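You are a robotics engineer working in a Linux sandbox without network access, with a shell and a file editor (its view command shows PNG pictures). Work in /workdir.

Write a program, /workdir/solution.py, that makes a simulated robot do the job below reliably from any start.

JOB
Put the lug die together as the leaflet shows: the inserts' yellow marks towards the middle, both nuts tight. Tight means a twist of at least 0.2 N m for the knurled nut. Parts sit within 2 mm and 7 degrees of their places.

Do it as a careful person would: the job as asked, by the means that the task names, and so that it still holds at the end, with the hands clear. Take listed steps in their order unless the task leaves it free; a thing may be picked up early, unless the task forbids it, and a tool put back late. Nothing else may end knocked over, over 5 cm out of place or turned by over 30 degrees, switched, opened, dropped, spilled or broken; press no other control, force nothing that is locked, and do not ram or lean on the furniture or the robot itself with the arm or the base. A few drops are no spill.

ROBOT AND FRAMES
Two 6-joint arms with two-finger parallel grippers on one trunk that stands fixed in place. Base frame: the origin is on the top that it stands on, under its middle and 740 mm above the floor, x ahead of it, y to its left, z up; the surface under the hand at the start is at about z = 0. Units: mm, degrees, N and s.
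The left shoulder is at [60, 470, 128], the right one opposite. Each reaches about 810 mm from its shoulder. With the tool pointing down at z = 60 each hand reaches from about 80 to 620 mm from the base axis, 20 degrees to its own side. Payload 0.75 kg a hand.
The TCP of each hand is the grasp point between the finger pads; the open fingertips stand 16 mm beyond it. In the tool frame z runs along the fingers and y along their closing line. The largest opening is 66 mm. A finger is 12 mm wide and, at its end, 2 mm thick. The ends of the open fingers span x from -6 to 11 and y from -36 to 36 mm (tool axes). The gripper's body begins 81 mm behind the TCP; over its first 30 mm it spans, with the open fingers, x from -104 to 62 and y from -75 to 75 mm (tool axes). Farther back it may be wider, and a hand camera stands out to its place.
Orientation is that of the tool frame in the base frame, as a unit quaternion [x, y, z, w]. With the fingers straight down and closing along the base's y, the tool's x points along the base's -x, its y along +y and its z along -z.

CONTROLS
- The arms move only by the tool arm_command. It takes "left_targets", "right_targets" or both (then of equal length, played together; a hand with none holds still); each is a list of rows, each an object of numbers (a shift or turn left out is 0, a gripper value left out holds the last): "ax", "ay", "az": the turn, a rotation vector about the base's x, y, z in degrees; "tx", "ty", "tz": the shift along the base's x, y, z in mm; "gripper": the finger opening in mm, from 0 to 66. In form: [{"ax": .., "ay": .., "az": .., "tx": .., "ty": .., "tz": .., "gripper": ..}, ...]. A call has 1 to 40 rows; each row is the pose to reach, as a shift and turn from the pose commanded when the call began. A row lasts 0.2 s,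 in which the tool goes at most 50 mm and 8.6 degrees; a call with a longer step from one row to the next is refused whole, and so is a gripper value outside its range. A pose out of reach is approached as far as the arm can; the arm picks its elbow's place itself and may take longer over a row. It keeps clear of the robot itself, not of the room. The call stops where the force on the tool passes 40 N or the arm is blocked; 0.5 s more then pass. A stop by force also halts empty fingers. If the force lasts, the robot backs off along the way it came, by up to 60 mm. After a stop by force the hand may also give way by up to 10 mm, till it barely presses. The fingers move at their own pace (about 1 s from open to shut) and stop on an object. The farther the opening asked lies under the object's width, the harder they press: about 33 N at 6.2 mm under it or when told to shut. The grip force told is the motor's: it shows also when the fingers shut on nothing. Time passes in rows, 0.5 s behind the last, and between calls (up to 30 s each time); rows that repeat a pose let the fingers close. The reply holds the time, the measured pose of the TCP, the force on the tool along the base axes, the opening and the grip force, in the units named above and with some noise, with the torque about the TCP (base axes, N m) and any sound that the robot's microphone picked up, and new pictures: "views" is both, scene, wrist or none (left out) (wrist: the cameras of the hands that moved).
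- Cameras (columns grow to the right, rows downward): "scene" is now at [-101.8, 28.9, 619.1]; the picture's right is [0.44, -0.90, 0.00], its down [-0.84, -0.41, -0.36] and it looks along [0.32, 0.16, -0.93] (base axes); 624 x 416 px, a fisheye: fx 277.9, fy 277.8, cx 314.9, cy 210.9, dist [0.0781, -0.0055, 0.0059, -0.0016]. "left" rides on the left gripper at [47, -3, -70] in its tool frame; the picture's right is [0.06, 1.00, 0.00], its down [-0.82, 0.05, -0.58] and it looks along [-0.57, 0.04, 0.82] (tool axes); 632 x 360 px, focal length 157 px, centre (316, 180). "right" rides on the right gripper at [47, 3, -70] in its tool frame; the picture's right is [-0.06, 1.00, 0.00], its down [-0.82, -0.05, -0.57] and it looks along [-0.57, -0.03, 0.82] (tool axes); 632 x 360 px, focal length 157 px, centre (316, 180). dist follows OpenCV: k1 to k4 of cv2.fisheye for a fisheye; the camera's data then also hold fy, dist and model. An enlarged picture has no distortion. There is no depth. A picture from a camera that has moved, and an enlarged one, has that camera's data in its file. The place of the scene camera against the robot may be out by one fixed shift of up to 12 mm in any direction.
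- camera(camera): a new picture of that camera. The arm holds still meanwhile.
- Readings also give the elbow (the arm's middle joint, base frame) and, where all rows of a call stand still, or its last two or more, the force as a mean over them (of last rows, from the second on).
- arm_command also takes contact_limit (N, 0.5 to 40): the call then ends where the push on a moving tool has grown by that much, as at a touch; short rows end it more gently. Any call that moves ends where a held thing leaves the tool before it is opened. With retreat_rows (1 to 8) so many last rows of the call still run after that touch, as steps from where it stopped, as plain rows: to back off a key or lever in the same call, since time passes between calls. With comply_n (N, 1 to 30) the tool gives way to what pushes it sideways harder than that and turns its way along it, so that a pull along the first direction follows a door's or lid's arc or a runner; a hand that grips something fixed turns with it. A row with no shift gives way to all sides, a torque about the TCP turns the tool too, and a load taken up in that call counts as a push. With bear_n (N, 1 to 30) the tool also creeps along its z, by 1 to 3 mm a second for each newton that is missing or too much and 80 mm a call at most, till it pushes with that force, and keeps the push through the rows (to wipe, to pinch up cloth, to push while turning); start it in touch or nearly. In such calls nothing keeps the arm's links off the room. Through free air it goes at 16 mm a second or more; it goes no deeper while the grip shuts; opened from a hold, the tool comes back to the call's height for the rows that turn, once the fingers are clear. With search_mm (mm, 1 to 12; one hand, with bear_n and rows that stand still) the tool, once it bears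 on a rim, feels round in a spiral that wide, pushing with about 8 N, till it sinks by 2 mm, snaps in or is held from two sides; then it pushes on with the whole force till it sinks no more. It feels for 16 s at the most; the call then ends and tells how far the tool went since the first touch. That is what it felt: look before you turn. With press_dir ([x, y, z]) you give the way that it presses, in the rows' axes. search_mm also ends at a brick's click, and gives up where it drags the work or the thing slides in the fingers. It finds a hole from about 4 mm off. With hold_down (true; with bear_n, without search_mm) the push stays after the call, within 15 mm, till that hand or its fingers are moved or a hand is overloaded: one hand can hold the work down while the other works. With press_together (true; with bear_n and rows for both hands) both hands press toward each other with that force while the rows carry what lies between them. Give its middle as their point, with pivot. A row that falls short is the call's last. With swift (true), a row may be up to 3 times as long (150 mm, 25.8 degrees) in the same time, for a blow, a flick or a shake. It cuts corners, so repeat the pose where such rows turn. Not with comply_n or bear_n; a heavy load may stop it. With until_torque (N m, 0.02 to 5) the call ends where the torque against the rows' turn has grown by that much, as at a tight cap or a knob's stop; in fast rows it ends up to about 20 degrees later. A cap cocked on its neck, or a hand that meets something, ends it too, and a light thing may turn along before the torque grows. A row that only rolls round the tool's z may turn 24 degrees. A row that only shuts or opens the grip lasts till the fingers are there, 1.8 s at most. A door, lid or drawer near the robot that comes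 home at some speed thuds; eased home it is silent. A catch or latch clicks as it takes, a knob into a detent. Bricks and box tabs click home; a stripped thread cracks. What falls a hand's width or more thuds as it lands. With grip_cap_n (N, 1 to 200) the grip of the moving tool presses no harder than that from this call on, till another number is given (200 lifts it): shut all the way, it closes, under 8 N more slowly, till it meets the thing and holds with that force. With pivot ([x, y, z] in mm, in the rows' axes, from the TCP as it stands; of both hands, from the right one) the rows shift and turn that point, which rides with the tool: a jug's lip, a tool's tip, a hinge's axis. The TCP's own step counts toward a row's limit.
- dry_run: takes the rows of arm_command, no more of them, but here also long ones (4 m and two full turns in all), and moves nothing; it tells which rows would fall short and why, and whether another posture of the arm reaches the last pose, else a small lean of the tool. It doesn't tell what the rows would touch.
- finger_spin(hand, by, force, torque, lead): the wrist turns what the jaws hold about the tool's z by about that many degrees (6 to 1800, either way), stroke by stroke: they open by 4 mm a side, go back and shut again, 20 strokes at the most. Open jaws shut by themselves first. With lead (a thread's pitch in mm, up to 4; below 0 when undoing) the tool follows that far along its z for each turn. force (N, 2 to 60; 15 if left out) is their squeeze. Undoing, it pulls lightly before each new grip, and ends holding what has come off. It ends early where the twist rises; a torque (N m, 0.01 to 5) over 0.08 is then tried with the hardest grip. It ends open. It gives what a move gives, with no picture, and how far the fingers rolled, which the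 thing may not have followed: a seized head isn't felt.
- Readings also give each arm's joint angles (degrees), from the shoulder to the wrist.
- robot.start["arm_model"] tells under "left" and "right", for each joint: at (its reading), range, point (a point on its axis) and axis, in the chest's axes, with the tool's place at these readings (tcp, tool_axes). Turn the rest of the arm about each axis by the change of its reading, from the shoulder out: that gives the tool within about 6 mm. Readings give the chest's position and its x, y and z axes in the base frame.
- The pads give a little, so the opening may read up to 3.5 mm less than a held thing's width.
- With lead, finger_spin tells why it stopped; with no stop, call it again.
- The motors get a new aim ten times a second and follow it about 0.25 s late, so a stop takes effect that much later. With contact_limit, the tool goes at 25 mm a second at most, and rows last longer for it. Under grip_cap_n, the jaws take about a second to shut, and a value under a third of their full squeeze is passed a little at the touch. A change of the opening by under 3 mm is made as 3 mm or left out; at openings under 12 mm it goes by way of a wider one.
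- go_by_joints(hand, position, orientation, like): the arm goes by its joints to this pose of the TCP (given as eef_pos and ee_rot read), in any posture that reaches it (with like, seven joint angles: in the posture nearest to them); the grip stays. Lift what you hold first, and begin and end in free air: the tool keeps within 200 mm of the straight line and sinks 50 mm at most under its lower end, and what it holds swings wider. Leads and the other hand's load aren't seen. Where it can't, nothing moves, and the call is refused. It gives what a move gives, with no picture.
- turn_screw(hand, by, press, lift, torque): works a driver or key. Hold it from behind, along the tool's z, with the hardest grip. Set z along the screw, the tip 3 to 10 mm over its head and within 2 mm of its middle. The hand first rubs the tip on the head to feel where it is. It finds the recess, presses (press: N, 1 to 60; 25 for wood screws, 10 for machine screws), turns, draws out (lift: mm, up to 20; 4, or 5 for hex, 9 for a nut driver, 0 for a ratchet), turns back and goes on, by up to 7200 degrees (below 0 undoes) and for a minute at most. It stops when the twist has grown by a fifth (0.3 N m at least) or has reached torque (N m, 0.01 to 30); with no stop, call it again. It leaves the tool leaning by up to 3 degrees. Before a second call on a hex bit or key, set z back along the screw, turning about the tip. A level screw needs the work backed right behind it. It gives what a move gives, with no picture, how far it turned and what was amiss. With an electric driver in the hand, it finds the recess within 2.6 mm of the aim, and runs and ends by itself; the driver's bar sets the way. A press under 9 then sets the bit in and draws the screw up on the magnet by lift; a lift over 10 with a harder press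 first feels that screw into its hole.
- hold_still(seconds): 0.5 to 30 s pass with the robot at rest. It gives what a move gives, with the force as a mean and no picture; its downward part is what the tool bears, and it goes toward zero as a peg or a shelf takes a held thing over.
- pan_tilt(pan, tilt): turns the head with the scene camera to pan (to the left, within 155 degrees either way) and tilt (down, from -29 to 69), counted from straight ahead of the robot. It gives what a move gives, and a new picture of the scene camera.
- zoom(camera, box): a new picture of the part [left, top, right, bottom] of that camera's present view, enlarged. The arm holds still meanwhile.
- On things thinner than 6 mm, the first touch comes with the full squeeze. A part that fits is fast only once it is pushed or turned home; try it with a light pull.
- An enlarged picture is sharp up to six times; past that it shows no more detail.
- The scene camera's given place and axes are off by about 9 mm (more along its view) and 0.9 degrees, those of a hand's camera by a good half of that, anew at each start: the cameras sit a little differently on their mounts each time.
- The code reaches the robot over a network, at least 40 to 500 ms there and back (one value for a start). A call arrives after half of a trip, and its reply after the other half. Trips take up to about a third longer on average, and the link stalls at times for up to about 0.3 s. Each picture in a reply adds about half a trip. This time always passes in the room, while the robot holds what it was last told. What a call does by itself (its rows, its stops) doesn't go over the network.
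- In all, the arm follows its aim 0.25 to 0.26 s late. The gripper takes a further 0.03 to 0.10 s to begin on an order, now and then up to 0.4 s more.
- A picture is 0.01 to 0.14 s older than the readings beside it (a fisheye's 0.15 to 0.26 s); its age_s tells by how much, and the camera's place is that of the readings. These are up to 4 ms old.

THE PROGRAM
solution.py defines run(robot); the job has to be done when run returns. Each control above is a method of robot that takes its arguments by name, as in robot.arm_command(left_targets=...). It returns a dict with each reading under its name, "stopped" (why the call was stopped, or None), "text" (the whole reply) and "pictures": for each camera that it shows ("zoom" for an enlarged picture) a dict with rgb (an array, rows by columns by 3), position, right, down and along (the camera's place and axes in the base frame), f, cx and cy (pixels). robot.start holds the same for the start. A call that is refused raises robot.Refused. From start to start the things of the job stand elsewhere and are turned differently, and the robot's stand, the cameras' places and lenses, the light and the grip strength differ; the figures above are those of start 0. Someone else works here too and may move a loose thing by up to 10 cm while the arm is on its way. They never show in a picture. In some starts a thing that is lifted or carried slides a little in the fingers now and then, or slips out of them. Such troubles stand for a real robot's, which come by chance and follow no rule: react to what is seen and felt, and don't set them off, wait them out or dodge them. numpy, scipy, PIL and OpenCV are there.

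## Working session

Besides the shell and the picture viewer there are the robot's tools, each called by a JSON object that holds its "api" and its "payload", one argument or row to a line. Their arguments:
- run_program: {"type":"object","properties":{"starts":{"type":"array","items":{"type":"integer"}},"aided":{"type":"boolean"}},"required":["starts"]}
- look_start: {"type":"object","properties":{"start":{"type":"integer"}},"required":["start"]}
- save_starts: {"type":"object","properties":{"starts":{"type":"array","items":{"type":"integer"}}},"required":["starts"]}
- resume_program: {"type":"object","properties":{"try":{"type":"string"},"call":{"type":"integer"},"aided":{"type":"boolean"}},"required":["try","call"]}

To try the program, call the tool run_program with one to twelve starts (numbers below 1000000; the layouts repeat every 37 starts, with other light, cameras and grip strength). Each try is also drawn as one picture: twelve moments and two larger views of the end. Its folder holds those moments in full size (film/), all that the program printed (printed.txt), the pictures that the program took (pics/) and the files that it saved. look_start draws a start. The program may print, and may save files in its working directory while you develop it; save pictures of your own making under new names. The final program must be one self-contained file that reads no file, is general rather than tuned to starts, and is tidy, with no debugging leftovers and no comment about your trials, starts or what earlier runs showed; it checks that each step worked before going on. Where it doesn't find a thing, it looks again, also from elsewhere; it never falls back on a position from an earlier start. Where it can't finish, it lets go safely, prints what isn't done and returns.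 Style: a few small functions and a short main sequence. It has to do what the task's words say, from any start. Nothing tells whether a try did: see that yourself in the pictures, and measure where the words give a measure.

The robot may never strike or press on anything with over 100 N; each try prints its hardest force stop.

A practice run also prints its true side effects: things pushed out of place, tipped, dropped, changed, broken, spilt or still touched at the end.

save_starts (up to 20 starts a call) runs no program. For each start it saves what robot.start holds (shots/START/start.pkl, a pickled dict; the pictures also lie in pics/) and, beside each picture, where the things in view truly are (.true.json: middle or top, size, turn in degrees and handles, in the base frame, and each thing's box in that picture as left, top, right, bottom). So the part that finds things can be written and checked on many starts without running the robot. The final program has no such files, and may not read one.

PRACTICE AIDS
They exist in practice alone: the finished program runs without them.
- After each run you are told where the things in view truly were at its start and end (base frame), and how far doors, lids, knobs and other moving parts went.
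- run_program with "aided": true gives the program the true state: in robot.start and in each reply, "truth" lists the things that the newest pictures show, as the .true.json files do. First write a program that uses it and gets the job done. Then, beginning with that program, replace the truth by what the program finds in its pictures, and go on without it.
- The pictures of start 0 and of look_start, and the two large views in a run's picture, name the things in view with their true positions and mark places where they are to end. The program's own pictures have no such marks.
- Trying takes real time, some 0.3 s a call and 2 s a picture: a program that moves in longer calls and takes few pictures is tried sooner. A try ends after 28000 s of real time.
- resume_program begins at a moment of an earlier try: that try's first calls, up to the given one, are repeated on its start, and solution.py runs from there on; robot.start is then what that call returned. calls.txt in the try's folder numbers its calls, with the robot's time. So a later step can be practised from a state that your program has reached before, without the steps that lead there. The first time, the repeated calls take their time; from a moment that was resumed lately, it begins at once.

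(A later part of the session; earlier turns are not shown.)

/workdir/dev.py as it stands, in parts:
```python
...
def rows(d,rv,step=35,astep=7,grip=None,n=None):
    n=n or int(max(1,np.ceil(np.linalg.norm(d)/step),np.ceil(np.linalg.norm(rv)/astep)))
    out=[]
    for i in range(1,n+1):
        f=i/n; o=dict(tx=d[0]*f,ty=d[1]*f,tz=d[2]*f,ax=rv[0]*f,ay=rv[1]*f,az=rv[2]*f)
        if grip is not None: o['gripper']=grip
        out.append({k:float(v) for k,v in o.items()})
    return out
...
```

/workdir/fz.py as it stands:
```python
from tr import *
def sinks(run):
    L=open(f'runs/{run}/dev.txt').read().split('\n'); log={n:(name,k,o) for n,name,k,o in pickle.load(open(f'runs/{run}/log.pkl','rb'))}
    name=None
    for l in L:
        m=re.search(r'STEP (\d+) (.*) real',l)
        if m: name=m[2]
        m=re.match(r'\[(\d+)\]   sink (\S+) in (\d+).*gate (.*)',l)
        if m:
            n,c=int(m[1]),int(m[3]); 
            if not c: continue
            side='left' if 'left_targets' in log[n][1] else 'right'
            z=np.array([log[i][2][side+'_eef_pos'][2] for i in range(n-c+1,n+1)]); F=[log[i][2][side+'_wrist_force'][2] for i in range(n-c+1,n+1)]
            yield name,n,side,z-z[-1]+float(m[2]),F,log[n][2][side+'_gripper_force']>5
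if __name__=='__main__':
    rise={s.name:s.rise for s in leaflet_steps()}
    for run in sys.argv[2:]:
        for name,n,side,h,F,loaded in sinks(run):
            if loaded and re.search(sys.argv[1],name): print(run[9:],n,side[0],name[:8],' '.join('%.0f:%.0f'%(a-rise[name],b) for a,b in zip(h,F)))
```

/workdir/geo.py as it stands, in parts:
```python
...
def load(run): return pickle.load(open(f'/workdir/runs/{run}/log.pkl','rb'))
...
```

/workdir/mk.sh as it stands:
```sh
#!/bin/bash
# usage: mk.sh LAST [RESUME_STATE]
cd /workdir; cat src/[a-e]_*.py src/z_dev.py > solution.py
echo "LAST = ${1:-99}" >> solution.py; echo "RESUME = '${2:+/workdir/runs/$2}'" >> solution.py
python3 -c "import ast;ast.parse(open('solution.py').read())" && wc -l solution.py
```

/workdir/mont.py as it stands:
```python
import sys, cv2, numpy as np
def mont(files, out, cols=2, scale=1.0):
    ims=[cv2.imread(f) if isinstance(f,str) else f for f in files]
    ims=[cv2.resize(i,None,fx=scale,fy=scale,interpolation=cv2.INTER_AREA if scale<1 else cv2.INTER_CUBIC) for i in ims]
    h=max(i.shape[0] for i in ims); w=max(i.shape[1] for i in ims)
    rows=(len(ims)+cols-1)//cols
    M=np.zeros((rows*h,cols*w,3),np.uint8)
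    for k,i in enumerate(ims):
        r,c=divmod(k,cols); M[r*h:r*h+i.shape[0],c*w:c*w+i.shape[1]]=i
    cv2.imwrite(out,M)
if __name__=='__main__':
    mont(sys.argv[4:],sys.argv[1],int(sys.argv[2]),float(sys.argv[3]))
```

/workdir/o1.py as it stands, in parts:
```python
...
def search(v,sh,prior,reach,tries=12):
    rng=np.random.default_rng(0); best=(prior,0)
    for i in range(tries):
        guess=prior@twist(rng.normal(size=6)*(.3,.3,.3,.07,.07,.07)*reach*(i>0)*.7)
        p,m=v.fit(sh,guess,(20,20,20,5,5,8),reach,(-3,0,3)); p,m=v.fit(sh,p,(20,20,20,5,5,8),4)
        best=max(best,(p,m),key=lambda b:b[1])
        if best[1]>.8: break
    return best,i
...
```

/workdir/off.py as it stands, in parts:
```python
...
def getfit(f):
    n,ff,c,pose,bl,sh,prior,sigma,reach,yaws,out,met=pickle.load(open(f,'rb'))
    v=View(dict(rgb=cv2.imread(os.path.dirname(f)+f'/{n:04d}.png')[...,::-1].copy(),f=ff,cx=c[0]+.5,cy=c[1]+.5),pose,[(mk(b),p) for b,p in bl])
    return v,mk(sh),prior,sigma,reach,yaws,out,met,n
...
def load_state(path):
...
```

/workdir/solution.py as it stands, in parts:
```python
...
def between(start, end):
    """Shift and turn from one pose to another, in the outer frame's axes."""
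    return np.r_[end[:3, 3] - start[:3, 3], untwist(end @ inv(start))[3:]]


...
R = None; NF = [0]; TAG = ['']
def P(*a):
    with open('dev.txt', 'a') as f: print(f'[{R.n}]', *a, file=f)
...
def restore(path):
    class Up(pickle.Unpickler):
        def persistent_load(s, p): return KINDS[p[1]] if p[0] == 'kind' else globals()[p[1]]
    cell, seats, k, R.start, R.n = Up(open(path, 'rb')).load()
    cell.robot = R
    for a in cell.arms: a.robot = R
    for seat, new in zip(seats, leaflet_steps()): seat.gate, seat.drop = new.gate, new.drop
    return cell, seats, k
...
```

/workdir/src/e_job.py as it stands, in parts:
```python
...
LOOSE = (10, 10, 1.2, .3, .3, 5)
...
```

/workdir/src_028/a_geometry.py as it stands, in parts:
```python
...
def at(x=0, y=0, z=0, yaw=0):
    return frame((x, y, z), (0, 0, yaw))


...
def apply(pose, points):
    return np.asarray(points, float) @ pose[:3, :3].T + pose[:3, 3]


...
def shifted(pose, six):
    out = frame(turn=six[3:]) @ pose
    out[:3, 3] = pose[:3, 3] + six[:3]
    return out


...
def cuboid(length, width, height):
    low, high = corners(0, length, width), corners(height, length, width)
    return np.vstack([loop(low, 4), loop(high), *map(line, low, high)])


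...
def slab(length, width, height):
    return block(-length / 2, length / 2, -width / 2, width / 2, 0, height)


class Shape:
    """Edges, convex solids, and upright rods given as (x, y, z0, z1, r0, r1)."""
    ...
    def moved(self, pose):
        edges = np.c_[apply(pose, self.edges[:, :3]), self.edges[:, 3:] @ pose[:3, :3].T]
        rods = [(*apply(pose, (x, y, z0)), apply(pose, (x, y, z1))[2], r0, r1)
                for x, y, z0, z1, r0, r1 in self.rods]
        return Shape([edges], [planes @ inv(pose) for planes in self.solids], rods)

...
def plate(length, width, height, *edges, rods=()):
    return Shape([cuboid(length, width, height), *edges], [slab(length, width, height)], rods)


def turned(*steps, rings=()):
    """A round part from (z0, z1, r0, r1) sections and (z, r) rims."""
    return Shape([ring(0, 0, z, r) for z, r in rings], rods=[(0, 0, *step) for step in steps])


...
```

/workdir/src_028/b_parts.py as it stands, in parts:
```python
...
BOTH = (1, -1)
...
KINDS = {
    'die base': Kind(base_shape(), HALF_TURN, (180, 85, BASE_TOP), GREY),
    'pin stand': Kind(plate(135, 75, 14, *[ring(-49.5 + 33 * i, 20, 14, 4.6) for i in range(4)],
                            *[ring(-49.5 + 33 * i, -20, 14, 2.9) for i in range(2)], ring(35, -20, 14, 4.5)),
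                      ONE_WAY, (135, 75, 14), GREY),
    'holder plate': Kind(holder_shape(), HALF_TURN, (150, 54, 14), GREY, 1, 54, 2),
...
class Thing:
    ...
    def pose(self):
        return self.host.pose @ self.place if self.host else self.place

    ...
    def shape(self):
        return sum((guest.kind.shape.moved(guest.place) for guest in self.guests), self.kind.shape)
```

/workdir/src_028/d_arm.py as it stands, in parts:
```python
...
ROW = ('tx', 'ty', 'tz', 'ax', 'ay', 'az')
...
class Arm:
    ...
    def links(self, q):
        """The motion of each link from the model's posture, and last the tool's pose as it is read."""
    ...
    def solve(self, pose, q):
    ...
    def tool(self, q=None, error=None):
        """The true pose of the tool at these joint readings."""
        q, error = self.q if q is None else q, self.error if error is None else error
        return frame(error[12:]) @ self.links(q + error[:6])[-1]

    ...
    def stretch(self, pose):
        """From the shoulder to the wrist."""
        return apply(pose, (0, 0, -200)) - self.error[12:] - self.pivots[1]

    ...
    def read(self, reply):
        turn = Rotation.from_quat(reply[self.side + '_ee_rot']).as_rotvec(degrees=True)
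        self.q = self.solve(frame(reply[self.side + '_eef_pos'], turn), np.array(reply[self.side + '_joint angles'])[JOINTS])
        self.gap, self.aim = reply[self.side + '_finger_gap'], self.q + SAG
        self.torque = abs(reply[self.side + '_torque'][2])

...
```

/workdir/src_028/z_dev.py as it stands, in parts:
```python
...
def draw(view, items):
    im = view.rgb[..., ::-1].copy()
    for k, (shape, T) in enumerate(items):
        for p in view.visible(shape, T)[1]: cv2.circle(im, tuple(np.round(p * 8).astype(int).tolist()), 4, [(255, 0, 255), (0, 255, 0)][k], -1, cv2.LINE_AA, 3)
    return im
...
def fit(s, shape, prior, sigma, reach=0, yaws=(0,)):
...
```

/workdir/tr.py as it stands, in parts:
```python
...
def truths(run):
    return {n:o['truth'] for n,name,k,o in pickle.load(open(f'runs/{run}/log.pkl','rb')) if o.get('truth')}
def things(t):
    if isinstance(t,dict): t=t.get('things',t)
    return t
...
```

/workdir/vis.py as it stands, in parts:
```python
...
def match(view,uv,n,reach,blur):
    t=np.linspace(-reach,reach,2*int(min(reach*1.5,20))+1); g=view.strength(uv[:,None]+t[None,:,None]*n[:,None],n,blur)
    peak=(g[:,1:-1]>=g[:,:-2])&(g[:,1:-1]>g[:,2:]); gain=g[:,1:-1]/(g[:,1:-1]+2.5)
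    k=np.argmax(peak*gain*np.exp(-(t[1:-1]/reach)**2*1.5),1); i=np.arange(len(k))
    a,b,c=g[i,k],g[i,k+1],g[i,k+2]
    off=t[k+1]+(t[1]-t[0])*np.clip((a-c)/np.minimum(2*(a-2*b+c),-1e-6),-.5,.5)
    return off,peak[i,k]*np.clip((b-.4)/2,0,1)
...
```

```bash
cd /workdir && cat > hp.py <<'E'
from tr import *
def show(run,a,b,side='right'):
    cell=load_state(sorted(glob.glob(f'runs/{run}/state*.pkl'))[-1])[0]; arm=cell.arms[side=='right']
    for n,name,k,o in pickle.load(open(f'runs/{run}/log.pkl','rb')):
        if a<=n<=b and name=='arm_command' and side+'_targets' in k:
            arm.read(o); rows=k[side+'_targets']; T=arm.tool()
            print(n,len(rows),np.array([rows[-1].get(x,0) for x in ROW]).round(),'q',arm.q.round(1),'z %.0f st %.0f'%(T[2,3],norm(arm.stretch(T))),'F',o[side+'_wrist_force'],'T',o[side+'_torque'],(o['stopped'] or '')[11:17])
show('028_start5',675,688); print(); show('028_start19',598,612); print(); show('028_start19',624,627);print(); show('028_start9',600,605); print(); show('028_start2',544,549)
E
python3 hp.py
```

```text
675 2 [ 0.  0. -3. -0.  0.  0.] q [ 50.3  37.7  79.2  20.6  38.7 -43.5] z 18 st 502 F [-1.8, -1.3, 1.9] T [-0.05, -0.02, 0.0] 
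676 3 [0. 0. 0. 0. 0. 0.] q [ 50.3  37.7  79.1  20.6  38.7 -43.7] z 18 st 502 F [0.2, 0.7, 7.2] T [-0.1, 0.56, 0.45] 
677 6 [ 0.  1. 44.  1. -1.  0.] q [ 50.2  37.4  78.1  18.6  43.2 -41.3] z 21 st 505 F [5.3, 7.0, -10.7] T [-0.15, 0.2, 0.09] 
678 10 [ -1.  -4. 114.  -0.  -0.  -1.] q [ 50.2  37.3  73.2  15.6  51.5 -37.5] z 40 st 519 F [1.4, 3.2, -2.4] T [-0.23, 0.09, 0.09] row 6 
679 3 [0. 0. 0. 0. 0. 0.] q [ 50.2  37.4  73.2  15.6  51.5 -37.4] z 39 st 518 F [1.2, 1.5, -2.9] T [-0.22, 0.11, 0.05] 
680 6 [ 2.  1. 57.  1. -1. -0.] q [ 50.1  37.4  69.6  14.3  57.3 -35.1] z 54 st 528 F [9.6, 11.4, -12.8] T [-0.09, -0.06, 0.02] 
681 8 [-1. -3. 81. -0. -0. -0.] q [ 50.1  37.4  61.3  12.8  67.4 -32.3] z 95 st 548 F [2.1, 2.0, -1.9] T [-0.17, 0.07, 0.05] row 7 
682 3 [0. 0. 0. 0. 0. 0.] q [ 50.1  37.4  61.5  12.8  67.1 -32.2] z 93 st 548 F [1.2, 2.3, -2.0] T [-0.24, 0.08, 0.08] 
683 6 [ 1.  0. 56.  1. -1. -0.] q [ 50.1  37.5  55.3  12.2  73.6 -30.3] z 124 st 561 F [4.8, 5.6, -7.7] T [0.06, -0.08, -0.02] 
684 5 [-7. -8. 11.  0.  0.  0.] q [ 50.   37.3  57.8  12.3  73.9 -30.5] z 111 st 556 F [10.3, 13.0, -13.1] T [0.1, -0.06, -0.03] 
685 27 [ -63. -443.  142.  -16.    9.  -76.] q [ 48.9  37.2  58.6  11.3  75.  -28.8] z 106 st 554 F [-5.0, -5.6, -4.8] T [-0.23, 0.08, 0.04] row 3 
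686 3 [0. 0. 0. 0. 0. 0.] q [ 48.9  37.2  58.6  11.4  75.  -29. ] z 106 st 554 F [-2.8, -2.4, -4.7] T [-0.18, 0.06, 0.03] 
687 8 [ 0.  0. 57.  1. -1. -0.] q [ 48.9  37.4  50.7  11.   82.2 -27.6] z 145 st 570 F [4.6, 4.3, -5.6] T [-0.14, 0.18, 0.05] 
688 6 [-10. -12.  -0.   0.   0.   0.] q [ 49.   37.3  56.6  10.8  80.5 -27.7] z 113 st 558 F [-0.8, -1.7, -4.4] T [-0.07, 0.09, 0.0] row 6 

598 2 [-0. -0. -1. -0.  0.  0.] q [ 57.9  39.6  72.5   0.1  55.6 -12.3] z 21 st 521 F [-6.3, -9.2, 1.1] T [0.16, -0.13, -0.02] 
599 3 [0. 0. 0. 0. 0. 0.] q [ 57.9  39.5  72.6   0.2  55.4 -12.3] z 21 st 521 F [-3.6, -5.6, 3.0] T [0.43, 0.12, 0.09] 
600 6 [ 1.  1. 43.  1. -1. -0.] q [ 57.9  39.   70.6  -0.1  60.5 -11.8] z 33 st 526 F [-1.6, -3.4, -9.1] T [0.09, -0.13, 0.04] 
601 10 [ -1.  -2. 100.  -0.  -0.  -1.] q [ 58.   39.1  56.5  -0.3  77.5 -11.4] z 102 st 559 F [17.4, 29.2, -8.9] T [-0.24, 0.13, -0.02] 
602 40 [-149. -191.   60.   -4.    2.  -28.] q [ 57.7  39.   57.6  -0.4  78.5 -11.3] z 96 st 557 F [0.5, 0.5, -5.0] T [-0.2, 0.14, -0.01] row 3 
603 3 [0. 0. 0. 0. 0. 0.] q [ 57.7  39.1  57.5  -0.4  78.5 -11.3] z 96 st 557 F [-0.4, -0.8, -4.0] T [-0.19, 0.17, -0.01] 
604 8 [ 1.  1. 56.  2. -1. -0.] q [ 57.8  39.4  49.3  -0.5  86.3 -11.3] z 137 st 573 F [-3.8, -5.8, -10.6] T [0.17, -0.07, 0.02] 
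605 7 [-10. -16.  -0.  -0.   0.   0.] q [ 57.7  39.   57.2  -0.4  83.1 -11.3] z 96 st 558 F [-2.9, -5.7, -6.1] T [-0.18, 0.12, -0.02] row 6 
606 3 [0. 0. 0. 0. 0. 0.] q [ 57.7  39.1  57.2  -0.4  83.1 -11.3] z 96 st 558 F [-3.0, -4.6, -6.4] T [-0.19, 0.13, -0.01] 
607 8 [ 1.  1. 56.  2. -1. -0.] q [ 57.8  39.2  48.9  -0.7  90.7 -10.9] z 139 st 573 F [-3.6, -5.4, -11.1] T [0.15, -0.09, 0.04] 
608 8 [-10. -17.  -0.  -0.   0.   0.] q [ 57.8  34.3  58.3  -0.6  86.6 -11.1] z 134 st 555 F [7.5, 12.9, -5.4] T [-0.22, 0.03, 0.03] 
609 34 [ -10. -425.  122.   -3.    2.  -65.] q [  5.2 -15.   96.6  -2.5  99.3   0.3] z 280 st 445 F [4.4, -0.4, -3.6] T [0.01, 0.17, 0.01] 
610 4 [ -0.   0. -19.   0.   2.  -0.] q [  4.8 -14.8  99.8  -2.   97.5   0.5] z 262 st 433 F [-0.5, 0.9, -6.9] T [-0.1, 0.05, -0.04] 

624 3 [0. 0. 0. 0. 0. 0.] q [  4.8 -14.8  99.7  -2.   97.5   0.5] z 262 st 434 F [-0.1, -0.6, -6.4] T [0.01, 0.1, 0.04] 
625 40 [-201.  292. -101.    4.  -10.   63.] q [ 81.4 -11.5 115.9  -7.1  69.1  17. ] z 165 st 370 F [0.7, -0.1, -2.7] T [-0.23, 0.06, -0.02] 
626 18 [-167.    2.  -28.    6.    0.   27.] q [112.4 -10.8 122.7  -9.4  57.4  23.8] z 131 st 341 F [0.8, -0.7, -7.6] T [-0.02, 0.05, 0.02] 
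627 3 [ -3.   2. -13.   0.  -0.   0.] q [113.2  -9.6 124.  -10.2  54.7  24.9] z 119 st 335 F [0.9, -0.8, -7.4] T [-0.04, 0.04, -0.05] 

600 2 [-0.  0. -1. -0.  0. -0.] q [ 54.7  32.7  84.5   6.5  49.  -22.5] z 21 st 487 F [2.3, 2.4, 3.3] T [-0.22, 0.11, 0.07] 
601 3 [0. 0. 0. 0. 0. 0.] q [ 54.8  32.7  84.5   6.4  48.9 -22.4] z 20 st 487 F [1.8, 1.1, 6.3] T [-0.16, 0.54, 0.14] 
602 6 [ 2.  1. 45.  1. -0.  0.] q [ 54.8  31.7  82.2   6.   54.8 -21.9] z 38 st 494 F [0.5, 0.4, -10.4] T [0.05, -0.09, -0.03] 
603 9 [-2. -2. 97.  0.  0.  0.] q [ 54.8  27.1  71.2   5.6  70.5 -20.6] z 132 st 525 F [3.4, 5.1, -8.3] T [-0.18, 0.19, 0.03] 
604 18 [-192.   17.    1.    2.   -1.   26.] q [ 75.1  13.4  90.9   7.2  61.5 -27.4] z 141 st 466 F [0.3, 3.6, -8.9] T [0.18, 0.03, -0.05] 
605 4 [ -3.   0. -22.  -1.   0.   0.] q [ 75.4  13.7  93.5   7.6  58.7 -27.9] z 127 st 457 F [0.5, 0.8, -5.3] T [-0.09, 0.05, -0.03] 

544 2 [ 0. -0. -1. -0. -0. -0.] q [ 59.1  36.4  77.7   8.6  50.4 -31.8] z 19 st 505 F [0.8, -0.5, 2.9] T [-0.26, 0.14, 0.07] 
545 3 [0. 0. 0. 0. 0. 0.] q [ 59.1  36.5  77.7   8.6  50.4 -32. ] z 19 st 505 F [2.3, 3.1, 10.3] T [-0.52, -0.23, -0.1] 
546 6 [ 1.  2. 45.  1. -0. -0.] q [ 59.2  35.9  75.5   7.8  55.4 -30.6] z 33 st 512 F [1.7, 2.6, -10.7] T [0.26, -0.12, -0.05] 
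547 9 [ -2.  -3. 101.   0.   0.  -0.] q [ 59.3  31.8  62.7   6.7  72.3 -28. ] z 134 st 545 F [2.3, 4.7, -7.6] T [0.08, 0.02, -0.02] 
548 26 [-160.  -50.   -2.    3.    0.    2.] q [ 75.3   7.7  98.    3.9  56.5 -14.7] z 145 st 439 F [2.5, 9.5, -4.0] T [-0.27, 0.0, 0.01] 
549 4 [  0.   0. -26.  -1.   0.   0.] q [ 74.9   8.5 100.5   4.4  53.2 -15.7] z 126 st 429 F [0.2, 3.2, -4.2] T [-0.27, 0.05, 0.03] 
```

```bash
cd /workdir && cat > hp2.py <<'E'
from tr import *
def show(run,a,b,side='right'):
    cell=load_state(sorted(glob.glob(f'runs/{run}/state*.pkl'))[-1])[0]; arm=cell.arms[side=='right']; cmd=None; qc=None
    L=pickle.load(open(f'runs/{run}/log.pkl','rb'))
    arm.read(cell.robot.start); cmd=arm.links(arm.q)[-1]; qc=arm.q
    for n,name,k,o in L:
        if name=='arm_command' and side+'_targets' in k:
            rows=k[side+'_targets']; arm.read(o)
            cmd=shifted(cmd,np.array([rows[-1].get(x,0) for x in ROW]))
            if o['stopped']: cmd=arm.links(arm.q)[-1]
            if a<=n<=b:
                qc=arm.solve(cmd,arm.q)
                *links,tool=arm.links(arm.q); ax=np.array([l[:3,:3]@x for l,x in zip(links,arm.axes)]); lv=tool[:3,3]-[apply(l,p) for l,p in zip(links,arm.pivots)]
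                tau=np.cross(ax,lv)@o[side+'_wrist_force']/1000+ax@o[side+'_torque']
                print(n,len(rows),'q',arm.q[1:3].round(1),'lag',(qc-arm.q)[[1,2,4]],'tau',tau[[1,2,4]],'dz %.0f'%(cmd[2,3]-tool[2,3]),(o['stopped'] or '')[11:17])
show('028_start5',670,688); print(); show('028_start19',597,612); print(); show('028_start9',600,605); print(); show('028_start2',544,549)
E
python3 hp2.py
```

```text
670 2 q [35.6 76.8] lag [ 0.43 -0.28 -0.68] tau [-1.98 -2.34 -0.94] dz -2 
671 2 q [35.9 77.4] lag [ 0.53  0.02 -0.93] tau [-1.78 -0.97 -0.17] dz -5 
672 2 q [36.3 78.1] lag [ 0.67 -0.04 -0.97] tau [-2.58 -2.24 -0.61] dz -6 
673 2 q [36.9 78.8] lag [ 0.77 -0.28 -0.63] tau [-2.04 -1.93 -0.55] dz -6 
674 2 q [37.1 79.1] lag [ 0.94 -0.53 -0.54] tau [-2.46 -2.15 -0.6 ] dz -6 
675 2 q [37.7 79.2] lag [ 0.72 -0.64 -0.48] tau [-0.85  0.02  0.29] dz -4 
676 3 q [37.7 79.1] lag [ 0.69 -0.62 -0.53] tau [-3.85 -2.32 -0.03] dz -4 
677 6 q [37.4 78.1] lag [-2.84 -1.31 -0.56] tau [ 5.48  1.25 -0.62] dz 37 
678 10 q [37.3 73.2] lag [0. 0. 0.] tau [ 1.32  0.09 -0.22] dz 0 row 6 
679 3 q [37.4 73.2] lag [-0.03 -0.06 -0.03] tau [1.73 0.68 0.04] dz 1 
680 6 q [37.4 69.6] lag [-4.23  0.01 -0.07] tau [ 6.27  0.32 -2.17] dz 42 
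681 8 q [37.4 61.3] lag [0. 0. 0.] tau [ 1.17  0.16 -0.3 ] dz 0 row 7 
682 3 q [37.4 61.5] lag [-0.02 -0.22  0.25] tau [ 1.3   0.33 -0.14] dz 1 
683 6 q [37.5 55.3] lag [-2.65 -0.03  0.17] tau [ 4.32  1.06 -1.18] dz 27 
684 5 q [37.3 57.8] lag [-5.26  0.2  -0.05] tau [ 7.04  0.68 -2.88] dz 51 
685 27 q [37.2 58.6] lag [0. 0. 0.] tau [3.07 3.49 1.86] dz 0 row 3 
686 3 q [37.2 58.6] lag [-0.04  0.03 -0.  ] tau [2.88 2.55 1.05] dz 0 
687 8 q [37.4 50.7] lag [-2.18  0.71 -0.12] tau [ 3.49  0.94 -0.82] dz 17 
688 6 q [37.3 56.6] lag [0. 0. 0.] tau [2.55 1.91 0.55] dz 0 row 6 

597 2 q [39.2 72.7] lag [ 0.6  -1.29  1.19] tau [-2.11 -1.57 -0.31] dz 1 
598 2 q [39.6 72.5] lag [ 0.3  -1.07  0.61] tau [0.46 2.87 1.92] dz 3 
599 3 q [39.5 72.6] lag [ 0.33 -1.15  0.81] tau [-1.21  0.79  0.87] dz 3 
600 6 q [39.  70.6] lag [-2.44 -1.76  0.72] tau [5.26 3.85 0.9 ] dz 33 
601 10 q [39.1 56.5] lag [-6.07 -0.98  0.47] tau [ 4.13 -4.6  -6.26] dz 65 
602 40 q [39.  57.6] lag [0. 0. 0.] tau [2.97 1.66 0.19] dz 0 row 3 
603 3 q [39.1 57.5] lag [-0.05  0.03  0.02] tau [2.49 1.72 0.5 ] dz 0 
604 8 q [39.4 49.3] lag [-2.26  1.11 -0.53] tau [5.68 4.52 1.39] dz 16 
605 7 q [39.  57.2] lag [0. 0. 0.] tau [3.72 3.53 1.5 ] dz 0 row 6 
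606 3 q [39.1 57.2] lag [-0.02  0.03 -0.  ] tau [3.86 3.43 1.34] dz 0 
607 8 q [39.2 48.9] lag [-2.03  1.06 -0.29] tau [5.78 4.43 1.17] dz 13 
608 8 q [34.3 58.3] lag [-2.52  1.   -0.19] tau [ 3.03 -1.34 -2.76] dz 18 
609 34 q [-15.   96.6] lag [-1.11  2.61 -1.31] tau [ 1.8   0.55 -0.71] dz -8 
610 4 q [-14.8  99.8] lag [-0.34  2.29 -1.34] tau [1.87 2.14 0.09] dz -10 

600 2 q [32.7 84.5] lag [ 0.56 -0.56  0.26] tau [-1.86 -1.88 -0.55] dz -3 
601 3 q [32.7 84.5] lag [ 0.54 -0.6   0.28] tau [-3.09 -2.18 -0.21] dz -2 
602 6 q [31.7 82.2] lag [-2.08 -1.08 -0.06] tau [5.28 2.98 0.18] dz 25 
603 9 q [27.1 71.2] lag [-2.41 -0.86 -0.08] tau [ 4.63  1.59 -0.62] dz 27 
604 18 q [13.4 90.9] lag [-2.04 -0.3  -0.27] tau [ 4.03  1.91 -0.42] dz 19 
605 4 q [13.7 93.5] lag [-0.92 -0.6  -0.28] tau [2.56 1.63 0.17] dz 11 

544 2 q [36.4 77.7] lag [ 1.14 -0.26 -0.28] tau [-1.31 -0.65  0.13] dz -9 
545 3 q [36.5 77.7] lag [ 1.11 -0.24 -0.29] tau [-5.79 -4.25 -1.  ] dz -9 
546 6 q [35.9 75.5] lag [-1.89 -0.71 -0.08] tau [ 5.31  2.26 -0.41] dz 23 
547 9 q [31.8 62.7] lag [-2.65  0.69 -0.83] tau [ 4.19  1.44 -0.72] dz 22 
548 26 q [ 7.7 98. ] lag [-1.59  0.83 -1.17] tau [ 2.24 -0.99 -1.36] dz 9 
549 4 q [  8.5 100.5] lag [-0.41  0.58 -1.26] tau [ 2.16  0.82 -0.06] dz 1 
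```

```bash
cd /workdir
cat > x5.py <<'E'
def experiment(R):
    now = R.start; cell, seats, k = restore('/workdir/runs/028_start5/state09.pkl'); arm = cell.arms[1]; arm.read(now)
    def go(tag, dq, n):
        a = arm.aim; dq = np.array(dq, float)
        rows = [between(arm.links(a)[-1], arm.links(a + dq * s)[-1]) for s in [*np.linspace(0, 1, n + 1)[1:], 1]]
        o = R.arm_command(**{arm.side + '_targets': [dict(zip(ROW, r.tolist())) for r in rows]}); arm.read(o)
        arm.aim = arm.q if o['stopped'] else a + dq
        F = np.array(o[arm.side + '_wrist_force']); s = arm.stretch(arm.tool())
        P(tag, 'st %.0f z %.0f' % (norm(s), arm.tool()[2, 3]), 'F', F, 'q', arm.q[[1, 2, 4]], 'lag', (arm.aim - arm.q)[[1, 2, 4]], (o['stopped'] or '')[:60])
    go('still', [0] * 6, 1)
    for _ in range(12): go('j1-', [0, -1.5, 0, 0, 0, 0], 2)
E
./mk.sh 0; cat x5.py >> solution.py
```

```text
1361 solution.py
```

{"api": "resume_program", "payload": {
  "try": "028_start5",
  "call": 676
}}

```text
start 5: the program ran to its end; ended at 1055 s after 13 calls; force stops 0; side effects: wd holder is still touched; picture: runs/029_start5/film.png
truly, at the start (base frame, mm): die base middle [188.0, -11.0, 43.0], turned 87.0 degrees; spacer rail middle [315.0, 131.0, 17.0], turned -2.0 degrees; spacer rail middle [265.0, 315.0, 17.0], turned -98.0 degrees; ejector plate middle [352.0, 245.0, 5.0], turned 10.0 degrees; return spring middle [330.0, 59.0, 12.0], turned -166.0 degrees; return spring middle [391.0, -218.0, 12.0], turned -44.0 degrees; holder plate middle [404.0, 13.0, 7.0], turned -104.0 degrees; runner block middle [177.0, 196.0, 8.0], turned 10.0 degrees; cavity insert middle [410.0, 404.0, 8.0], turned -63.0 degrees; cavity insert middle [432.0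, 170.0, 8.0], turned -19.0 degrees; sprue cone middle [304.0, -139.0, 15.0], turned 117.0 degrees; washer middle [260.0, -240.0, 15.0], turned -113.0 degrees; washer middle [240.0, -286.0, 15.0], turned -113.0 degrees; knurled nut middle [355.0, -107.0, 11.0], turned -89.0 degrees; knurled nut middle [317.0, -378.0, 11.0], turned 86.0 degrees; washer rest middle [250.0, -263.0, 8.0], turned -113.0 degrees
truly, at the end (base frame, mm): die base middle [188.0, -11.0, 43.0], turned 87.0 degrees; spacer rail middle [191.0, 52.0, 35.0], turned -93.0 degrees; spacer rail middle [185.0, -73.0, 35.0], turned -93.0 degrees; ejector plate middle [188.0, -10.0, 23.0], turned -93.0 degrees; return spring middle [190.0, 30.0, 40.0], turned 155.0 degrees; return spring middle [185.0, -51.0, 40.0], turned 19.0 degrees; holder plate middle [402.0, 8.0, 9.0], turned -103.0 degrees; runner block middle [177.0, 196.0, 8.0], turned 10.0 degrees; cavity insert middle [410.0, 404.0, 8.0], turned -63.0 degrees; cavity insert middle [432.0, 170.0, 8.0], turned -19.0 degrees; sprue cone middle [304.0, -139.0, 15.0], turned 117.0 degrees; washer middle [260.0, -240.0, 15.0], turned -113.0 degrees; washer middle [240.0, -286.0, 15.0], turned -113.0 degrees; knurled nut middle [355.0, -107.0, 11.0], turned -89.0 degrees; knurled nut middle [317.0, -378.0, 11.0], turned 86.0 degrees; die leaflet middle [572.0, -7.0, 133.0], turned -90.0 degrees
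```

```bash
cd /workdir && cat runs/029_start5/dev.txt | cut -c1-200
```

```text
[665] still st 502 z 18 F [2.  0.8 7.3] q [37.68 79.13 38.78] lag [-1.49 -0.38 -0.01] 
[666] j1- st 502 z 18 F [ 1.1  2.5 -3.9] q [37.67 79.16 38.76] lag [-2.99 -0.41  0.01] 
[667] j1- st 501 z 18 F [ 4.4  5.3 -8.9] q [37.6  79.25 38.99] lag [-4.41 -0.5  -0.22] 
[668] j1- st 500 z 18 F [  8.4   9.9 -12.6] q [37.27 79.7  39.07] lag [-5.58 -0.95 -0.3 ] 
[669] j1- st 500 z 18 F [ 15.8  20.5 -15.9] q [37.23 79.81 38.87] lag [-7.04 -1.06 -0.1 ] 
[670]   !! arm_command stopped in row 3 (right hand): the arm was blocked; the commanded pose is now the measured one []
[670] j1- st 500 z 18 F [-2.2 -1.6 -2.1] q [37.22 79.7  39.28] lag [0. 0. 0.] stopped in row 3 (right hand): the arm was blocked; the comm
[671] j1- st 500 z 18 F [ 3.   4.5 -6.6] q [37.19 79.78 39.25] lag [-1.48 -0.09  0.03] 
[672] j1- st 500 z 19 F [ 11.4  12.9 -10.4] q [37.19 79.76 38.97] lag [-2.97 -0.07  0.31] 
[673] j1- st 499 z 19 F [  4.9   5.4 -15.3] q [37.05 79.91 39.45] lag [-4.34 -0.22 -0.17] 
[674] j1- st 500 z 19 F [  9.1  10.8 -19.2] q [37.05 79.78 39.48] lag [-5.83 -0.08 -0.2 ] 
[675]   !! arm_command stopped in row 3 (right hand): the arm was blocked; the commanded pose is now the measured one []
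[675] j1- st 500 z 20 F [-0.8 -1.2 -4.7] q [36.94 79.76 39.63] lag [0. 0. 0.] stopped in row 3 (right hand): the arm was blocked; the comm
[676] j1- st 500 z 20 F [-0.5  0.  -8.1] q [36.97 79.71 39.93] lag [-1.53  0.05 -0.29] 
[677] j1- st 499 z 20 F [  4.8   5.7 -10.8] q [36.88 79.88 39.57] lag [-2.94 -0.12  0.06] 
```

```bash
cd /workdir && ls shots | tr '\n' ' '; cat > hl.py <<'E'
import json,glob,numpy as np
for s in range(20):
    f=glob.glob(f'shots/{s}/pics/*scene*.true.json')
    if not f: continue
    t=json.load(open(f[0])); t=t.get('things',t) if isinstance(t,dict) else t
    out=[]
    for name in ('holder plate','die base'):
        h=[x for x in t if x['name']==name]
        if not h: out.append(name+' ?'); continue
        x,y,_=h[0]['centre']; o='%s (%d %d %d)'%(name[:4],x,y,h[0]['yaw'])
        for sy in (470,-470):
            b=np.degrees(np.arctan2(y-sy,x-60)); o+=' %s d%d a%d'%('LR'[sy<0],np.hypot(x-60,y-sy),abs((h[0]['yaw']-b+90)%180-90))
        out.append(o)
    print(s,' || '.join(out))
E
python3 hl.py
```

```text
0 1 10 11 12 13 14 15 16 17 18 19 2 3 4 5 6 7 8 9 0 hold (402 -91 112) L d657 a9 R d510 a64 || die  (222 -64 106) L d558 a0 R d437 a37
1 hold (406 -55 -91) L d628 a34 R d540 a38 || die  (283 34 -87) L d489 a24 R d551 a26
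2 hold (332 18 88) L d527 a33 R d558 a27 || die  (229 -40 -90) L d537 a18 R d462 a21
3 hold (254 12 -99) L d497 a31 R d519 a12 || die  (135 37 -87) L d439 a6 R d512 a11
4 hold (413 386 22) L d362 a35 R d925 a45 || die  (220 13 -81) L d484 a10 R d508 a27
5 hold (404 13 -104) L d572 a50 R d592 a21 || die  (188 -11 87) L d497 a17 R d476 a12
6 hold (432 -12 -84) L d608 a31 R d590 a45 || die  (231 -34 -108) L d532 a36 R d468 a3
7 hold (392 -42 90) L d610 a32 R d541 a37 || die  (206 -53 2) L d542 a76 R d441 a68
8 hold (268 -44 85) L d554 a27 R d474 a21 || die  (117 -27 -82) L d500 a1 R d446 a15
9 hold (349 -23 -109) L d571 a49 R d532 a13 || die  (214 0 -83) L d494 a11 R d494 a25
10 hold (411 -34 -106) L d614 a50 R d559 a22 || die  (290 -24 -92) L d544 a26 R d501 a25
11 hold (404 -49 -65) L d622 a8 R d543 a64 || die  (244 35 -98) L d472 a30 R d537 a12
12 hold (427 -40 -98) L d628 a43 R d565 a32 || die  (223 1 -108) L d496 a37 R d498 a1
13 hold (387 39 2) L d541 a54 R d604 a55 || die  (232 -27 -79) L d525 a8 R d475 a32
14 hold (399 -73 -96) L d640 a37 R d522 a34 || die  (256 0 -90) L d509 a22 R d509 a22
15 hold (409 272 3) L d401 a32 R d819 a61 || die  (206 -17 -79) L d508 a5 R d475 a28
16 hold (426 -19 91) L d610 a35 R d580 a40 || die  (256 0 -90) L d509 a22 R d509 a22
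17 hold (335 -37 -90) L d576 a28 R d512 a32 || die  (222 39 -90) L d460 a20 R d534 a17
18 hold (358 -55 -89) L d603 a28 R d510 a36 || die  (217 16 -80) L d480 a9 R d510 a27
19 hold (353 11 -115) L d544 a57 R d563 a6 || die  (8 -160 -92) L d632 a2 R d314 a11
```

```bash
cd /workdir && python3 - <<'E'
s=open('x5.py').read()
s=s[:s.index("    go('still'")]+"""    for _ in range(2): go('j2-', [0, 0, -12, 0, 12, 0], 6)
    go('j1-', [0, -3, 0, 0, 0, 0], 3)
    for _ in range(9): go('tuck', [0, 0, 0, 0, 7, 0], 3)
    for _ in range(3): go('j1-', [0, -2, 0, 0, 0, 0], 2)
"""
open('x5.py','w').write(s)
E
./mk.sh 0; cat x5.py >> solution.py
```

```text
1361 solution.py
```

{"api": "resume_program", "payload": {
  "try": "028_start5",
  "call": 676
}}

```text
start 5: the program ran to its end; ended at 1062 s after 15 calls; force stops 0; side effects: wd holder is still touched; picture: runs/030_start5/film.png
truly, at the start (base frame, mm): die base middle [188.0, -11.0, 43.0], turned 87.0 degrees; spacer rail middle [315.0, 131.0, 17.0], turned -2.0 degrees; spacer rail middle [265.0, 315.0, 17.0], turned -98.0 degrees; ejector plate middle [352.0, 245.0, 5.0], turned 10.0 degrees; return spring middle [330.0, 59.0, 12.0], turned -166.0 degrees; return spring middle [391.0, -218.0, 12.0], turned -44.0 degrees; holder plate middle [404.0, 13.0, 7.0], turned -104.0 degrees; runner block middle [177.0, 196.0, 8.0], turned 10.0 degrees; cavity insert middle [410.0, 404.0, 8.0], turned -63.0 degrees; cavity insert middle [432.0, 170.0, 8.0], turned -19.0 degrees; sprue cone middle [304.0, -139.0, 15.0], turned 117.0 degrees; washer middle [260.0, -240.0, 15.0], turned -113.0 degrees; washer middle [240.0, -286.0, 15.0], turned -113.0 degrees; knurled nut middle [355.0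, -107.0, 11.0], turned -89.0 degrees; knurled nut middle [317.0, -378.0, 11.0], turned 86.0 degrees; washer rest middle [250.0, -263.0, 8.0], turned -113.0 degrees
truly, at the end (base frame, mm): die base middle [188.0, -11.0, 43.0], turned 87.0 degrees; spacer rail middle [191.0, 52.0, 35.0], turned -93.0 degrees; spacer rail middle [185.0, -73.0, 35.0], turned -93.0 degrees; ejector plate middle [188.0, -10.0, 23.0], turned -93.0 degrees; ejector pin middle [176.0, 17.0, 47.0], turned -109.0 degrees; ejector pin middle [202.0, 16.0, 47.0], turned 178.0 degrees; return spring middle [190.0, 30.0, 40.0], turned 155.0 degrees; holder plate middle [260.0, -131.0, 189.0], turned -59.0 degrees; runner block middle [177.0, 196.0, 8.0], turned 10.0 degrees; cavity insert middle [410.0, 404.0, 8.0], turned -63.0 degrees; cavity insert middle [432.0, 170.0, 8.0], turned -19.0 degrees; sprue cone middle [304.0, -139.0, 15.0], turned 117.0 degrees; knurled nut middle [355.0, -107.0, 11.0], turned -89.0 degrees; knurled nut middle [317.0, -378.0, 11.0], turned 86.0 degrees; washer rest middle [250.0, -263.0, 8.0], turned -113.0 degrees; pin stand middle [115.0, -242.0, 7.0], turned -63.0 degrees
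```

```bash
cd /workdir && cat runs/030_start5/dev.txt | cut -c1-200
```

```text
[665] j2- st 529 z 57 F [ -8.7 -11.4  -7.7] q [38.57 69.16 50.27] lag [-2.38 -2.41  0.49] 
[666] j2- st 557 z 116 F [ -7.8 -10.6 -10.5] q [38.78 57.45 62.39] lag [-2.59 -2.7   0.38] 
[667] j1- st 557 z 118 F [ 11.9  13.2 -11. ] q [38.74 57.31 62.22] lag [-5.56 -2.56  0.54] 
[668] tuck st 557 z 111 F [  9.8  11.2 -10.6] q [38.64 57.35 69.26] lag [-5.45 -2.6   0.51] 
[669] tuck st 557 z 108 F [  9.5  10.4 -11.2] q [38.63 57.18 76.09] lag [-5.44 -2.43  0.68] 
[670] tuck st 557 z 106 F [17.4 21.3 -8.1] q [38.41 57.44 82.4 ] lag [-5.23 -2.69  1.37] 
[671] tuck st 557 z 107 F [15.5 17.9 -8.3] q [38.41 57.4  89.3 ] lag [-5.23 -2.65  1.47] 
[672] tuck st 557 z 118 F [  2.2   2.5 -11.7] q [37.48 57.32 96.72] lag [-4.3  -2.57  1.04] 
[673] tuck st 557 z 126 F [  2.5   2.4 -11.5] q [ 37.34  57.29 103.72] lag [-4.15 -2.54  1.04] 
[674] tuck st 557 z 134 F [ 4.1  4.6 -9.6] q [ 37.22  57.33 110.23] lag [-4.03 -2.58  1.54] 
[675] tuck st 557 z 144 F [10.3 12.6 -7.3] q [ 37.11  57.27 116.9 ] lag [-3.92 -2.52  1.87] 
[676] tuck st 557 z 157 F [10.6 12.7 -7.6] q [ 36.99  57.42 123.76] lag [-3.8  -2.67  2.  ] 
[677] j1- st 556 z 172 F [12.5 15.  -4.9] q [ 34.76  57.76 123.69] lag [-3.58 -3.01  2.07] 
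[678] j1- st 556 z 186 F [10.3 11.8 -4.7] q [ 32.72  57.95 123.83] lag [-3.53 -3.2   1.94] 
[679] j1- st 556 z 199 F [ 6.2  7.1 -8.6] q [ 30.84  58.04 123.92] lag [-3.66 -3.29  1.85] 
```

```bash
cd /workdir && cat > mm.py <<'E'
from off import *
def M(arm,q):
    *links,tool=arm.links(q+arm.error[:6]); sh=arm.pivots[1]
    pts=[apply(links[1],arm.pivots[2]),apply(tool,(0,0,-200)),apply(tool,(3,0,11))]
    u=(pts[1]-sh)[:2]; u/=norm(u); x=np.array([(p-sh)[:2]@u for p in pts]); return x, x@(.95,1.3,1.12)/1000*9.81
for run,qs in (('028_start5',[('stuck',50.3,37.2,79.8,20.6,39,-43),('stuck',50.3,38.4,57.4,20.6,89.3,-43),('free',50.3,37.5,57.3,20.6,96.7,-43)]),
  ('028_start19',[('stuck',57.9,39,70.6,0,60.5,-12),('stuck',58,39.1,56.5,0,77.5,-11),('free',57.8,39.2,58.3,-.6,86.6,-11)]),
  ('028_start2',[('free',59.2,35.9,75.5,7.8,55.4,-30),('free',59.2,34,68,7,64,-30)]),('028_start9',[('free',54.8,31.7,82.2,6,54.8,-21)])):
    arm=load_state(f'runs/{run}/state09.pkl')[0].arms[1]
    for tag,*q in qs: x,m=M(arm,np.array(q)); print(run,tag,x.round(),'%.2f'%m,arm.error[1:3])
E
python3 mm.py; for s in 6 7 10 12; do grep -A4 "PICK.*holder" runs/024_start$s/dev.txt | grep -E "PICK" | cut -c1-150;  grep -m2 -E "!!" runs/024_start$s/dev.txt | cut -c1-110; done
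```

```text
028_start5 stuck [230. 496. 587.] 14.91 [0.21 0.29]
028_start5 stuck [234. 532. 516.] 14.64 [0.21 0.29]
028_start5 free [231. 529. 490.] 14.29 [0.21 0.29]
028_start19 stuck [233. 516. 560.] 14.91 [-0.59  0.13]
028_start19 stuck [233. 532. 565.] 15.17 [-0.59  0.13]
028_start19 free [234. 532. 524.] 14.71 [-0.59  0.13]
028_start2 free [223. 502. 541.] 14.42 [-0.3  0.5]
028_start2 free [216. 509. 551.] 14.56 [-0.3  0.5]
028_start9 free [208. 482. 526.] 13.86 [-0.21 -0.15]
[432] PICK right holder plate [431.62 -17.14  95.46] lean 15 q [ 46.  49.  53.  12.  71. -54.]
[443]   !! arm_command stopped in row 4 (right hand): the force on the tool passed its limit at 40 N (the read
[447]   !! arm_command stopped in row 3 (right hand): the force on the tool passed its limit at 40 N (the read
[452] PICK right holder plate [391.25 -47.7   89.48] lean 0 q [ 52.  43.  63.   3.  72. -35.]
[468]   !! arm_command stopped in row 5 (right hand): the force on the tool passed its limit at 40 N (the read
[472]   !! arm_command stopped in row 4 (right hand): the force on the tool passed its limit at 40 N (the read
[405] PICK right holder plate [409.39 -25.1   74.88] lean 0 q [ 52.  51.  50.  -2.  80. -23.]
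[416]   !! arm_command stopped in row 3 (right hand): the force on the tool passed its limit at 40 N (the read
[420]   !! arm_command stopped in row 2 (right hand): the force on the tool passed its limit at 40 N (the read
[388] PICK right holder plate [426.89 -34.55  82.92] lean 0 q [ 51.  50.  52.  -3.  76. -38.]
[405]   !! arm_command stopped in row 5 (right hand): the force on the tool passed its limit at 40 N (the read
[409]   !! arm_command stopped in row 3 (right hand): the force on the tool passed its limit at 40 N (the read
```

```bash
cd /workdir
cat > ep.py <<'E'
from tr import *
def episodes(runs):
    out=[]
    for run in runs:
        on=None
        for l in open(f'runs/{run}/dev.txt'):
            m=re.search(r'\[(\d+)\] PICK (\w+) (.*?) \[.*lean (\S+)',l)
            if m: on=dict(run=run,name=m[3],lean=int(m[4]),pick=None,guest=None)
            m=re.match(r'\[(\d+)\]   (fit|hold) (\d+) (\w+)',l)
            if m and on:
                f=glob.glob(f'runs/{run}/fits/{int(m[1]):04d}_{int(m[3]):03d}_*.pkl')[0]
                if m[2]=='hold': on['hold']=f; out.append(on); on=None
                else: on['pick' if m[4]=='locate' else 'guest']=f
    return out
R28=['028_start%d'%s for s in (0,2,5,8,9,19)]
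E
cat > w2.py <<'E'
from ep import *
E_=episodes(R28)
def inset(shape,L,W,H,b,d):
    e=shape.edges.copy(); n=len(cuboid(L,W,H)); e[:n,0]*=1-2*b/L; e[:n,1]*=1-2*b/W; e[:n,2]=e[:n,2]*(1-d/H)
    s=Shape([e],[slab(L-2*b,W-2*b,H-d)]+shape.solids[1:] if len(shape.solids)==1 else shape.solids,shape.rods); return s
for name,dims in (('rail',(22,56,34)),('insert',(32,41,16)),('runner block',(20,41,16)),('ejector plate',(100,50,10))):
    eps=[e for e in E_ if e['name']==name]; P_=[getfit(e['pick']) for e in eps]; H_=[getfit(e['hold']) for e in eps]
    for b,d in ((0,0),(.25,0),(.5,0),(0,.5),(.25,.5),(.5,.5),(-.2,.5)):
        s=inset(KINDS[name].shape,*dims,b,d); r=[]
        for (v,_,prior,sigma,_,_,out,*_),(v2,_,pr2,_,_,_,got,*_) in zip(P_,H_):
            p,m=v.fit(s,out,LOOSE); dp=inv(v.pose)[:3,:3]@(p-out)[:3,3]
            h,m2=v2.fit(s,got,(1,.7,2,.3,1,.4)); dh=(h-got)[:3,3]
            r.append((m,(p-out)[2,3],m2,dh[2],dh[:2]@v2.pose[:2,2]/-norm(v2.pose[:2,2])))
        print(name,b,d,'pick met %.3f dz %.2f | hold met %.3f dz %.2f dx %.2f'%tuple(np.mean(r,0)))
E
python3 w2.py
```

```text
rail 0 0 pick met 0.913 dz 0.00 | hold met 0.911 dz 0.04 dx 0.01
rail 0.25 0 pick met 0.940 dz 1.11 | hold met 0.905 dz 0.66 dx 0.58
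rail 0.5 0 pick met 0.879 dz 2.13 | hold met 0.873 dz 1.32 dx 1.11
rail 0 0.5 pick met 0.871 dz 0.40 | hold met 0.829 dz 0.45 dx 0.14
rail 0.25 0.5 pick met 0.870 dz 1.39 | hold met 0.806 dz 1.06 dx 0.75
rail 0.5 0.5 pick met 0.825 dz 2.28 | hold met 0.799 dz 1.70 dx 1.32
rail -0.2 0.5 pick met 0.824 dz -0.51 | hold met 0.802 dz -0.09 dx -0.30
insert 0 0 pick met 0.822 dz 0.04 | hold met 0.858 dz -0.01 dx -0.01
insert 0.25 0 pick met 0.814 dz 1.14 | hold met 0.813 dz 0.61 dx 0.55
insert 0.5 0 pick met 0.779 dz 1.95 | hold met 0.771 dz 1.45 dx 1.47
insert 0 0.5 pick met 0.784 dz 0.16 | hold met 0.802 dz 0.03 dx 0.12
insert 0.25 0.5 pick met 0.755 dz 0.20 | hold met 0.804 dz 0.18 dx 0.19
insert 0.5 0.5 pick met 0.770 dz -0.36 | hold met 0.794 dz 0.07 dx 0.01
insert -0.2 0.5 pick met 0.795 dz -0.39 | hold met 0.819 dz -0.37 dx -0.46
runner block 0 0 pick met 0.887 dz 0.10 | hold met 0.918 dz -0.00 dx 0.01
runner block 0.25 0 pick met 0.887 dz 1.57 | hold met 0.920 dz 1.03 dx 0.70
runner block 0.5 0 pick met 0.793 dz 2.76 | hold met 0.914 dz 2.06 dx 1.38
runner block 0 0.5 pick met 0.884 dz 0.60 | hold met 0.900 dz 0.51 dx 0.16
runner block 0.25 0.5 pick met 0.879 dz 1.98 | hold met 0.910 dz 1.51 dx 0.84
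runner block 0.5 0.5 pick met 0.707 dz 2.93 | hold met 0.885 dz 2.48 dx 1.54
runner block -0.2 0.5 pick met 0.879 dz -0.62 | hold met 0.888 dz -0.30 dx -0.37
ejector plate 0 0 pick met 0.982 dz 0.02 | hold met 0.964 dz -0.11 dx -0.02
ejector plate 0.25 0 pick met 0.974 dz 0.64 | hold met 0.963 dz 0.37 dx 0.22
ejector plate 0.5 0 pick met 0.948 dz 1.21 | hold met 0.956 dz 0.85 dx 0.46
ejector plate 0 0.5 pick met 0.973 dz 0.34 | hold met 0.960 dz 0.14 dx 0.02
ejector plate 0.25 0.5 pick met 0.963 dz 0.97 | hold met 0.956 dz 0.65 dx 0.25
ejector plate 0.5 0.5 pick met 0.925 dz 1.62 | hold met 0.933 dz 1.22 dx 0.50
ejector plate -0.2 0.5 pick met 0.976 dz -0.18 | hold met 0.948 dz -0.23 dx -0.18
```

```bash
cd /workdir && cat > w3.py <<'E'
from ep import *
E_=episodes(R28)
eps=[e for e in E_ if e['name']=='washer']; P_=[getfit(e['pick']) for e in eps]
print([t['size'] for t in things(list(truths('028_start2').values())[0]) if t['name'] in('washer rest','pin stand')])
for L,W,H,R_,zw in ((100,40,4,9,14),(100,40,5,9,14),(100,40,6,9,14),(100,40,3,9,14),(100,40,5,9,13),(100,40,5,9,15),(100,40.5,5,9,14),(100,39.5,5,9,14),(100,40,5,8.85,14)):
    r=[]
    for v,old,prior,sigma,_,_,out,*_ in P_:
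        s=plate(L,W,H,rods=[(25*k,0,H,14,5,5) for k in BOTH])
        for x,y,*_ in old.rods[2:]: s=s+turned((0,2,R_,R_),rings=[(2,R_),(2,4.5)]).moved(at(x,y,zw))
        p,m=v.fit(s,out,LOOSE); r.append((m,p[2,3]))
    print(L,W,H,R_,zw,np.mean(r,0).round(3),np.std(r,0))
ims=[]
for v,old,prior,sigma,_,_,out,*_ in P_[:4]:
    s=plate(100,40,5,rods=[(25*k,0,5,14,5,5) for k in BOTH])
    for x,y,*_ in old.rods[2:]: s=s+turned((0,2,9,9),rings=[(2,9),(2,4.5)]).moved(at(x,y,14))
    ims.append(draw(v,[(s,v.fit(s,out,LOOSE)[0])]))
mont(ims,'v/a.png',2,1)
E
python3 w3.py
```

```text
[]
100 40 4 9 14 [0.9  1.25] [0.05 0.82]
100 40 5 9 14 [0.89 0.56] [0.05 0.76]
100 40 6 9 14 [ 0.76 -0.15] [0.13 0.84]
100 40 3 9 14 [0.85 2.15] [0.1  0.91]
100 40 5 9 13 [0.78 0.68] [0.12 0.84]
100 40 5 9 15 [0.86 0.43] [0.08 0.82]
100 40.5 5 9 14 [0.81 0.21] [0.08 0.88]
100 39.5 5 9 14 [0.85 1.06] [0.08 0.83]
100 40 5 8.85 14 [0.87 0.58] [0.06 0.77]
```

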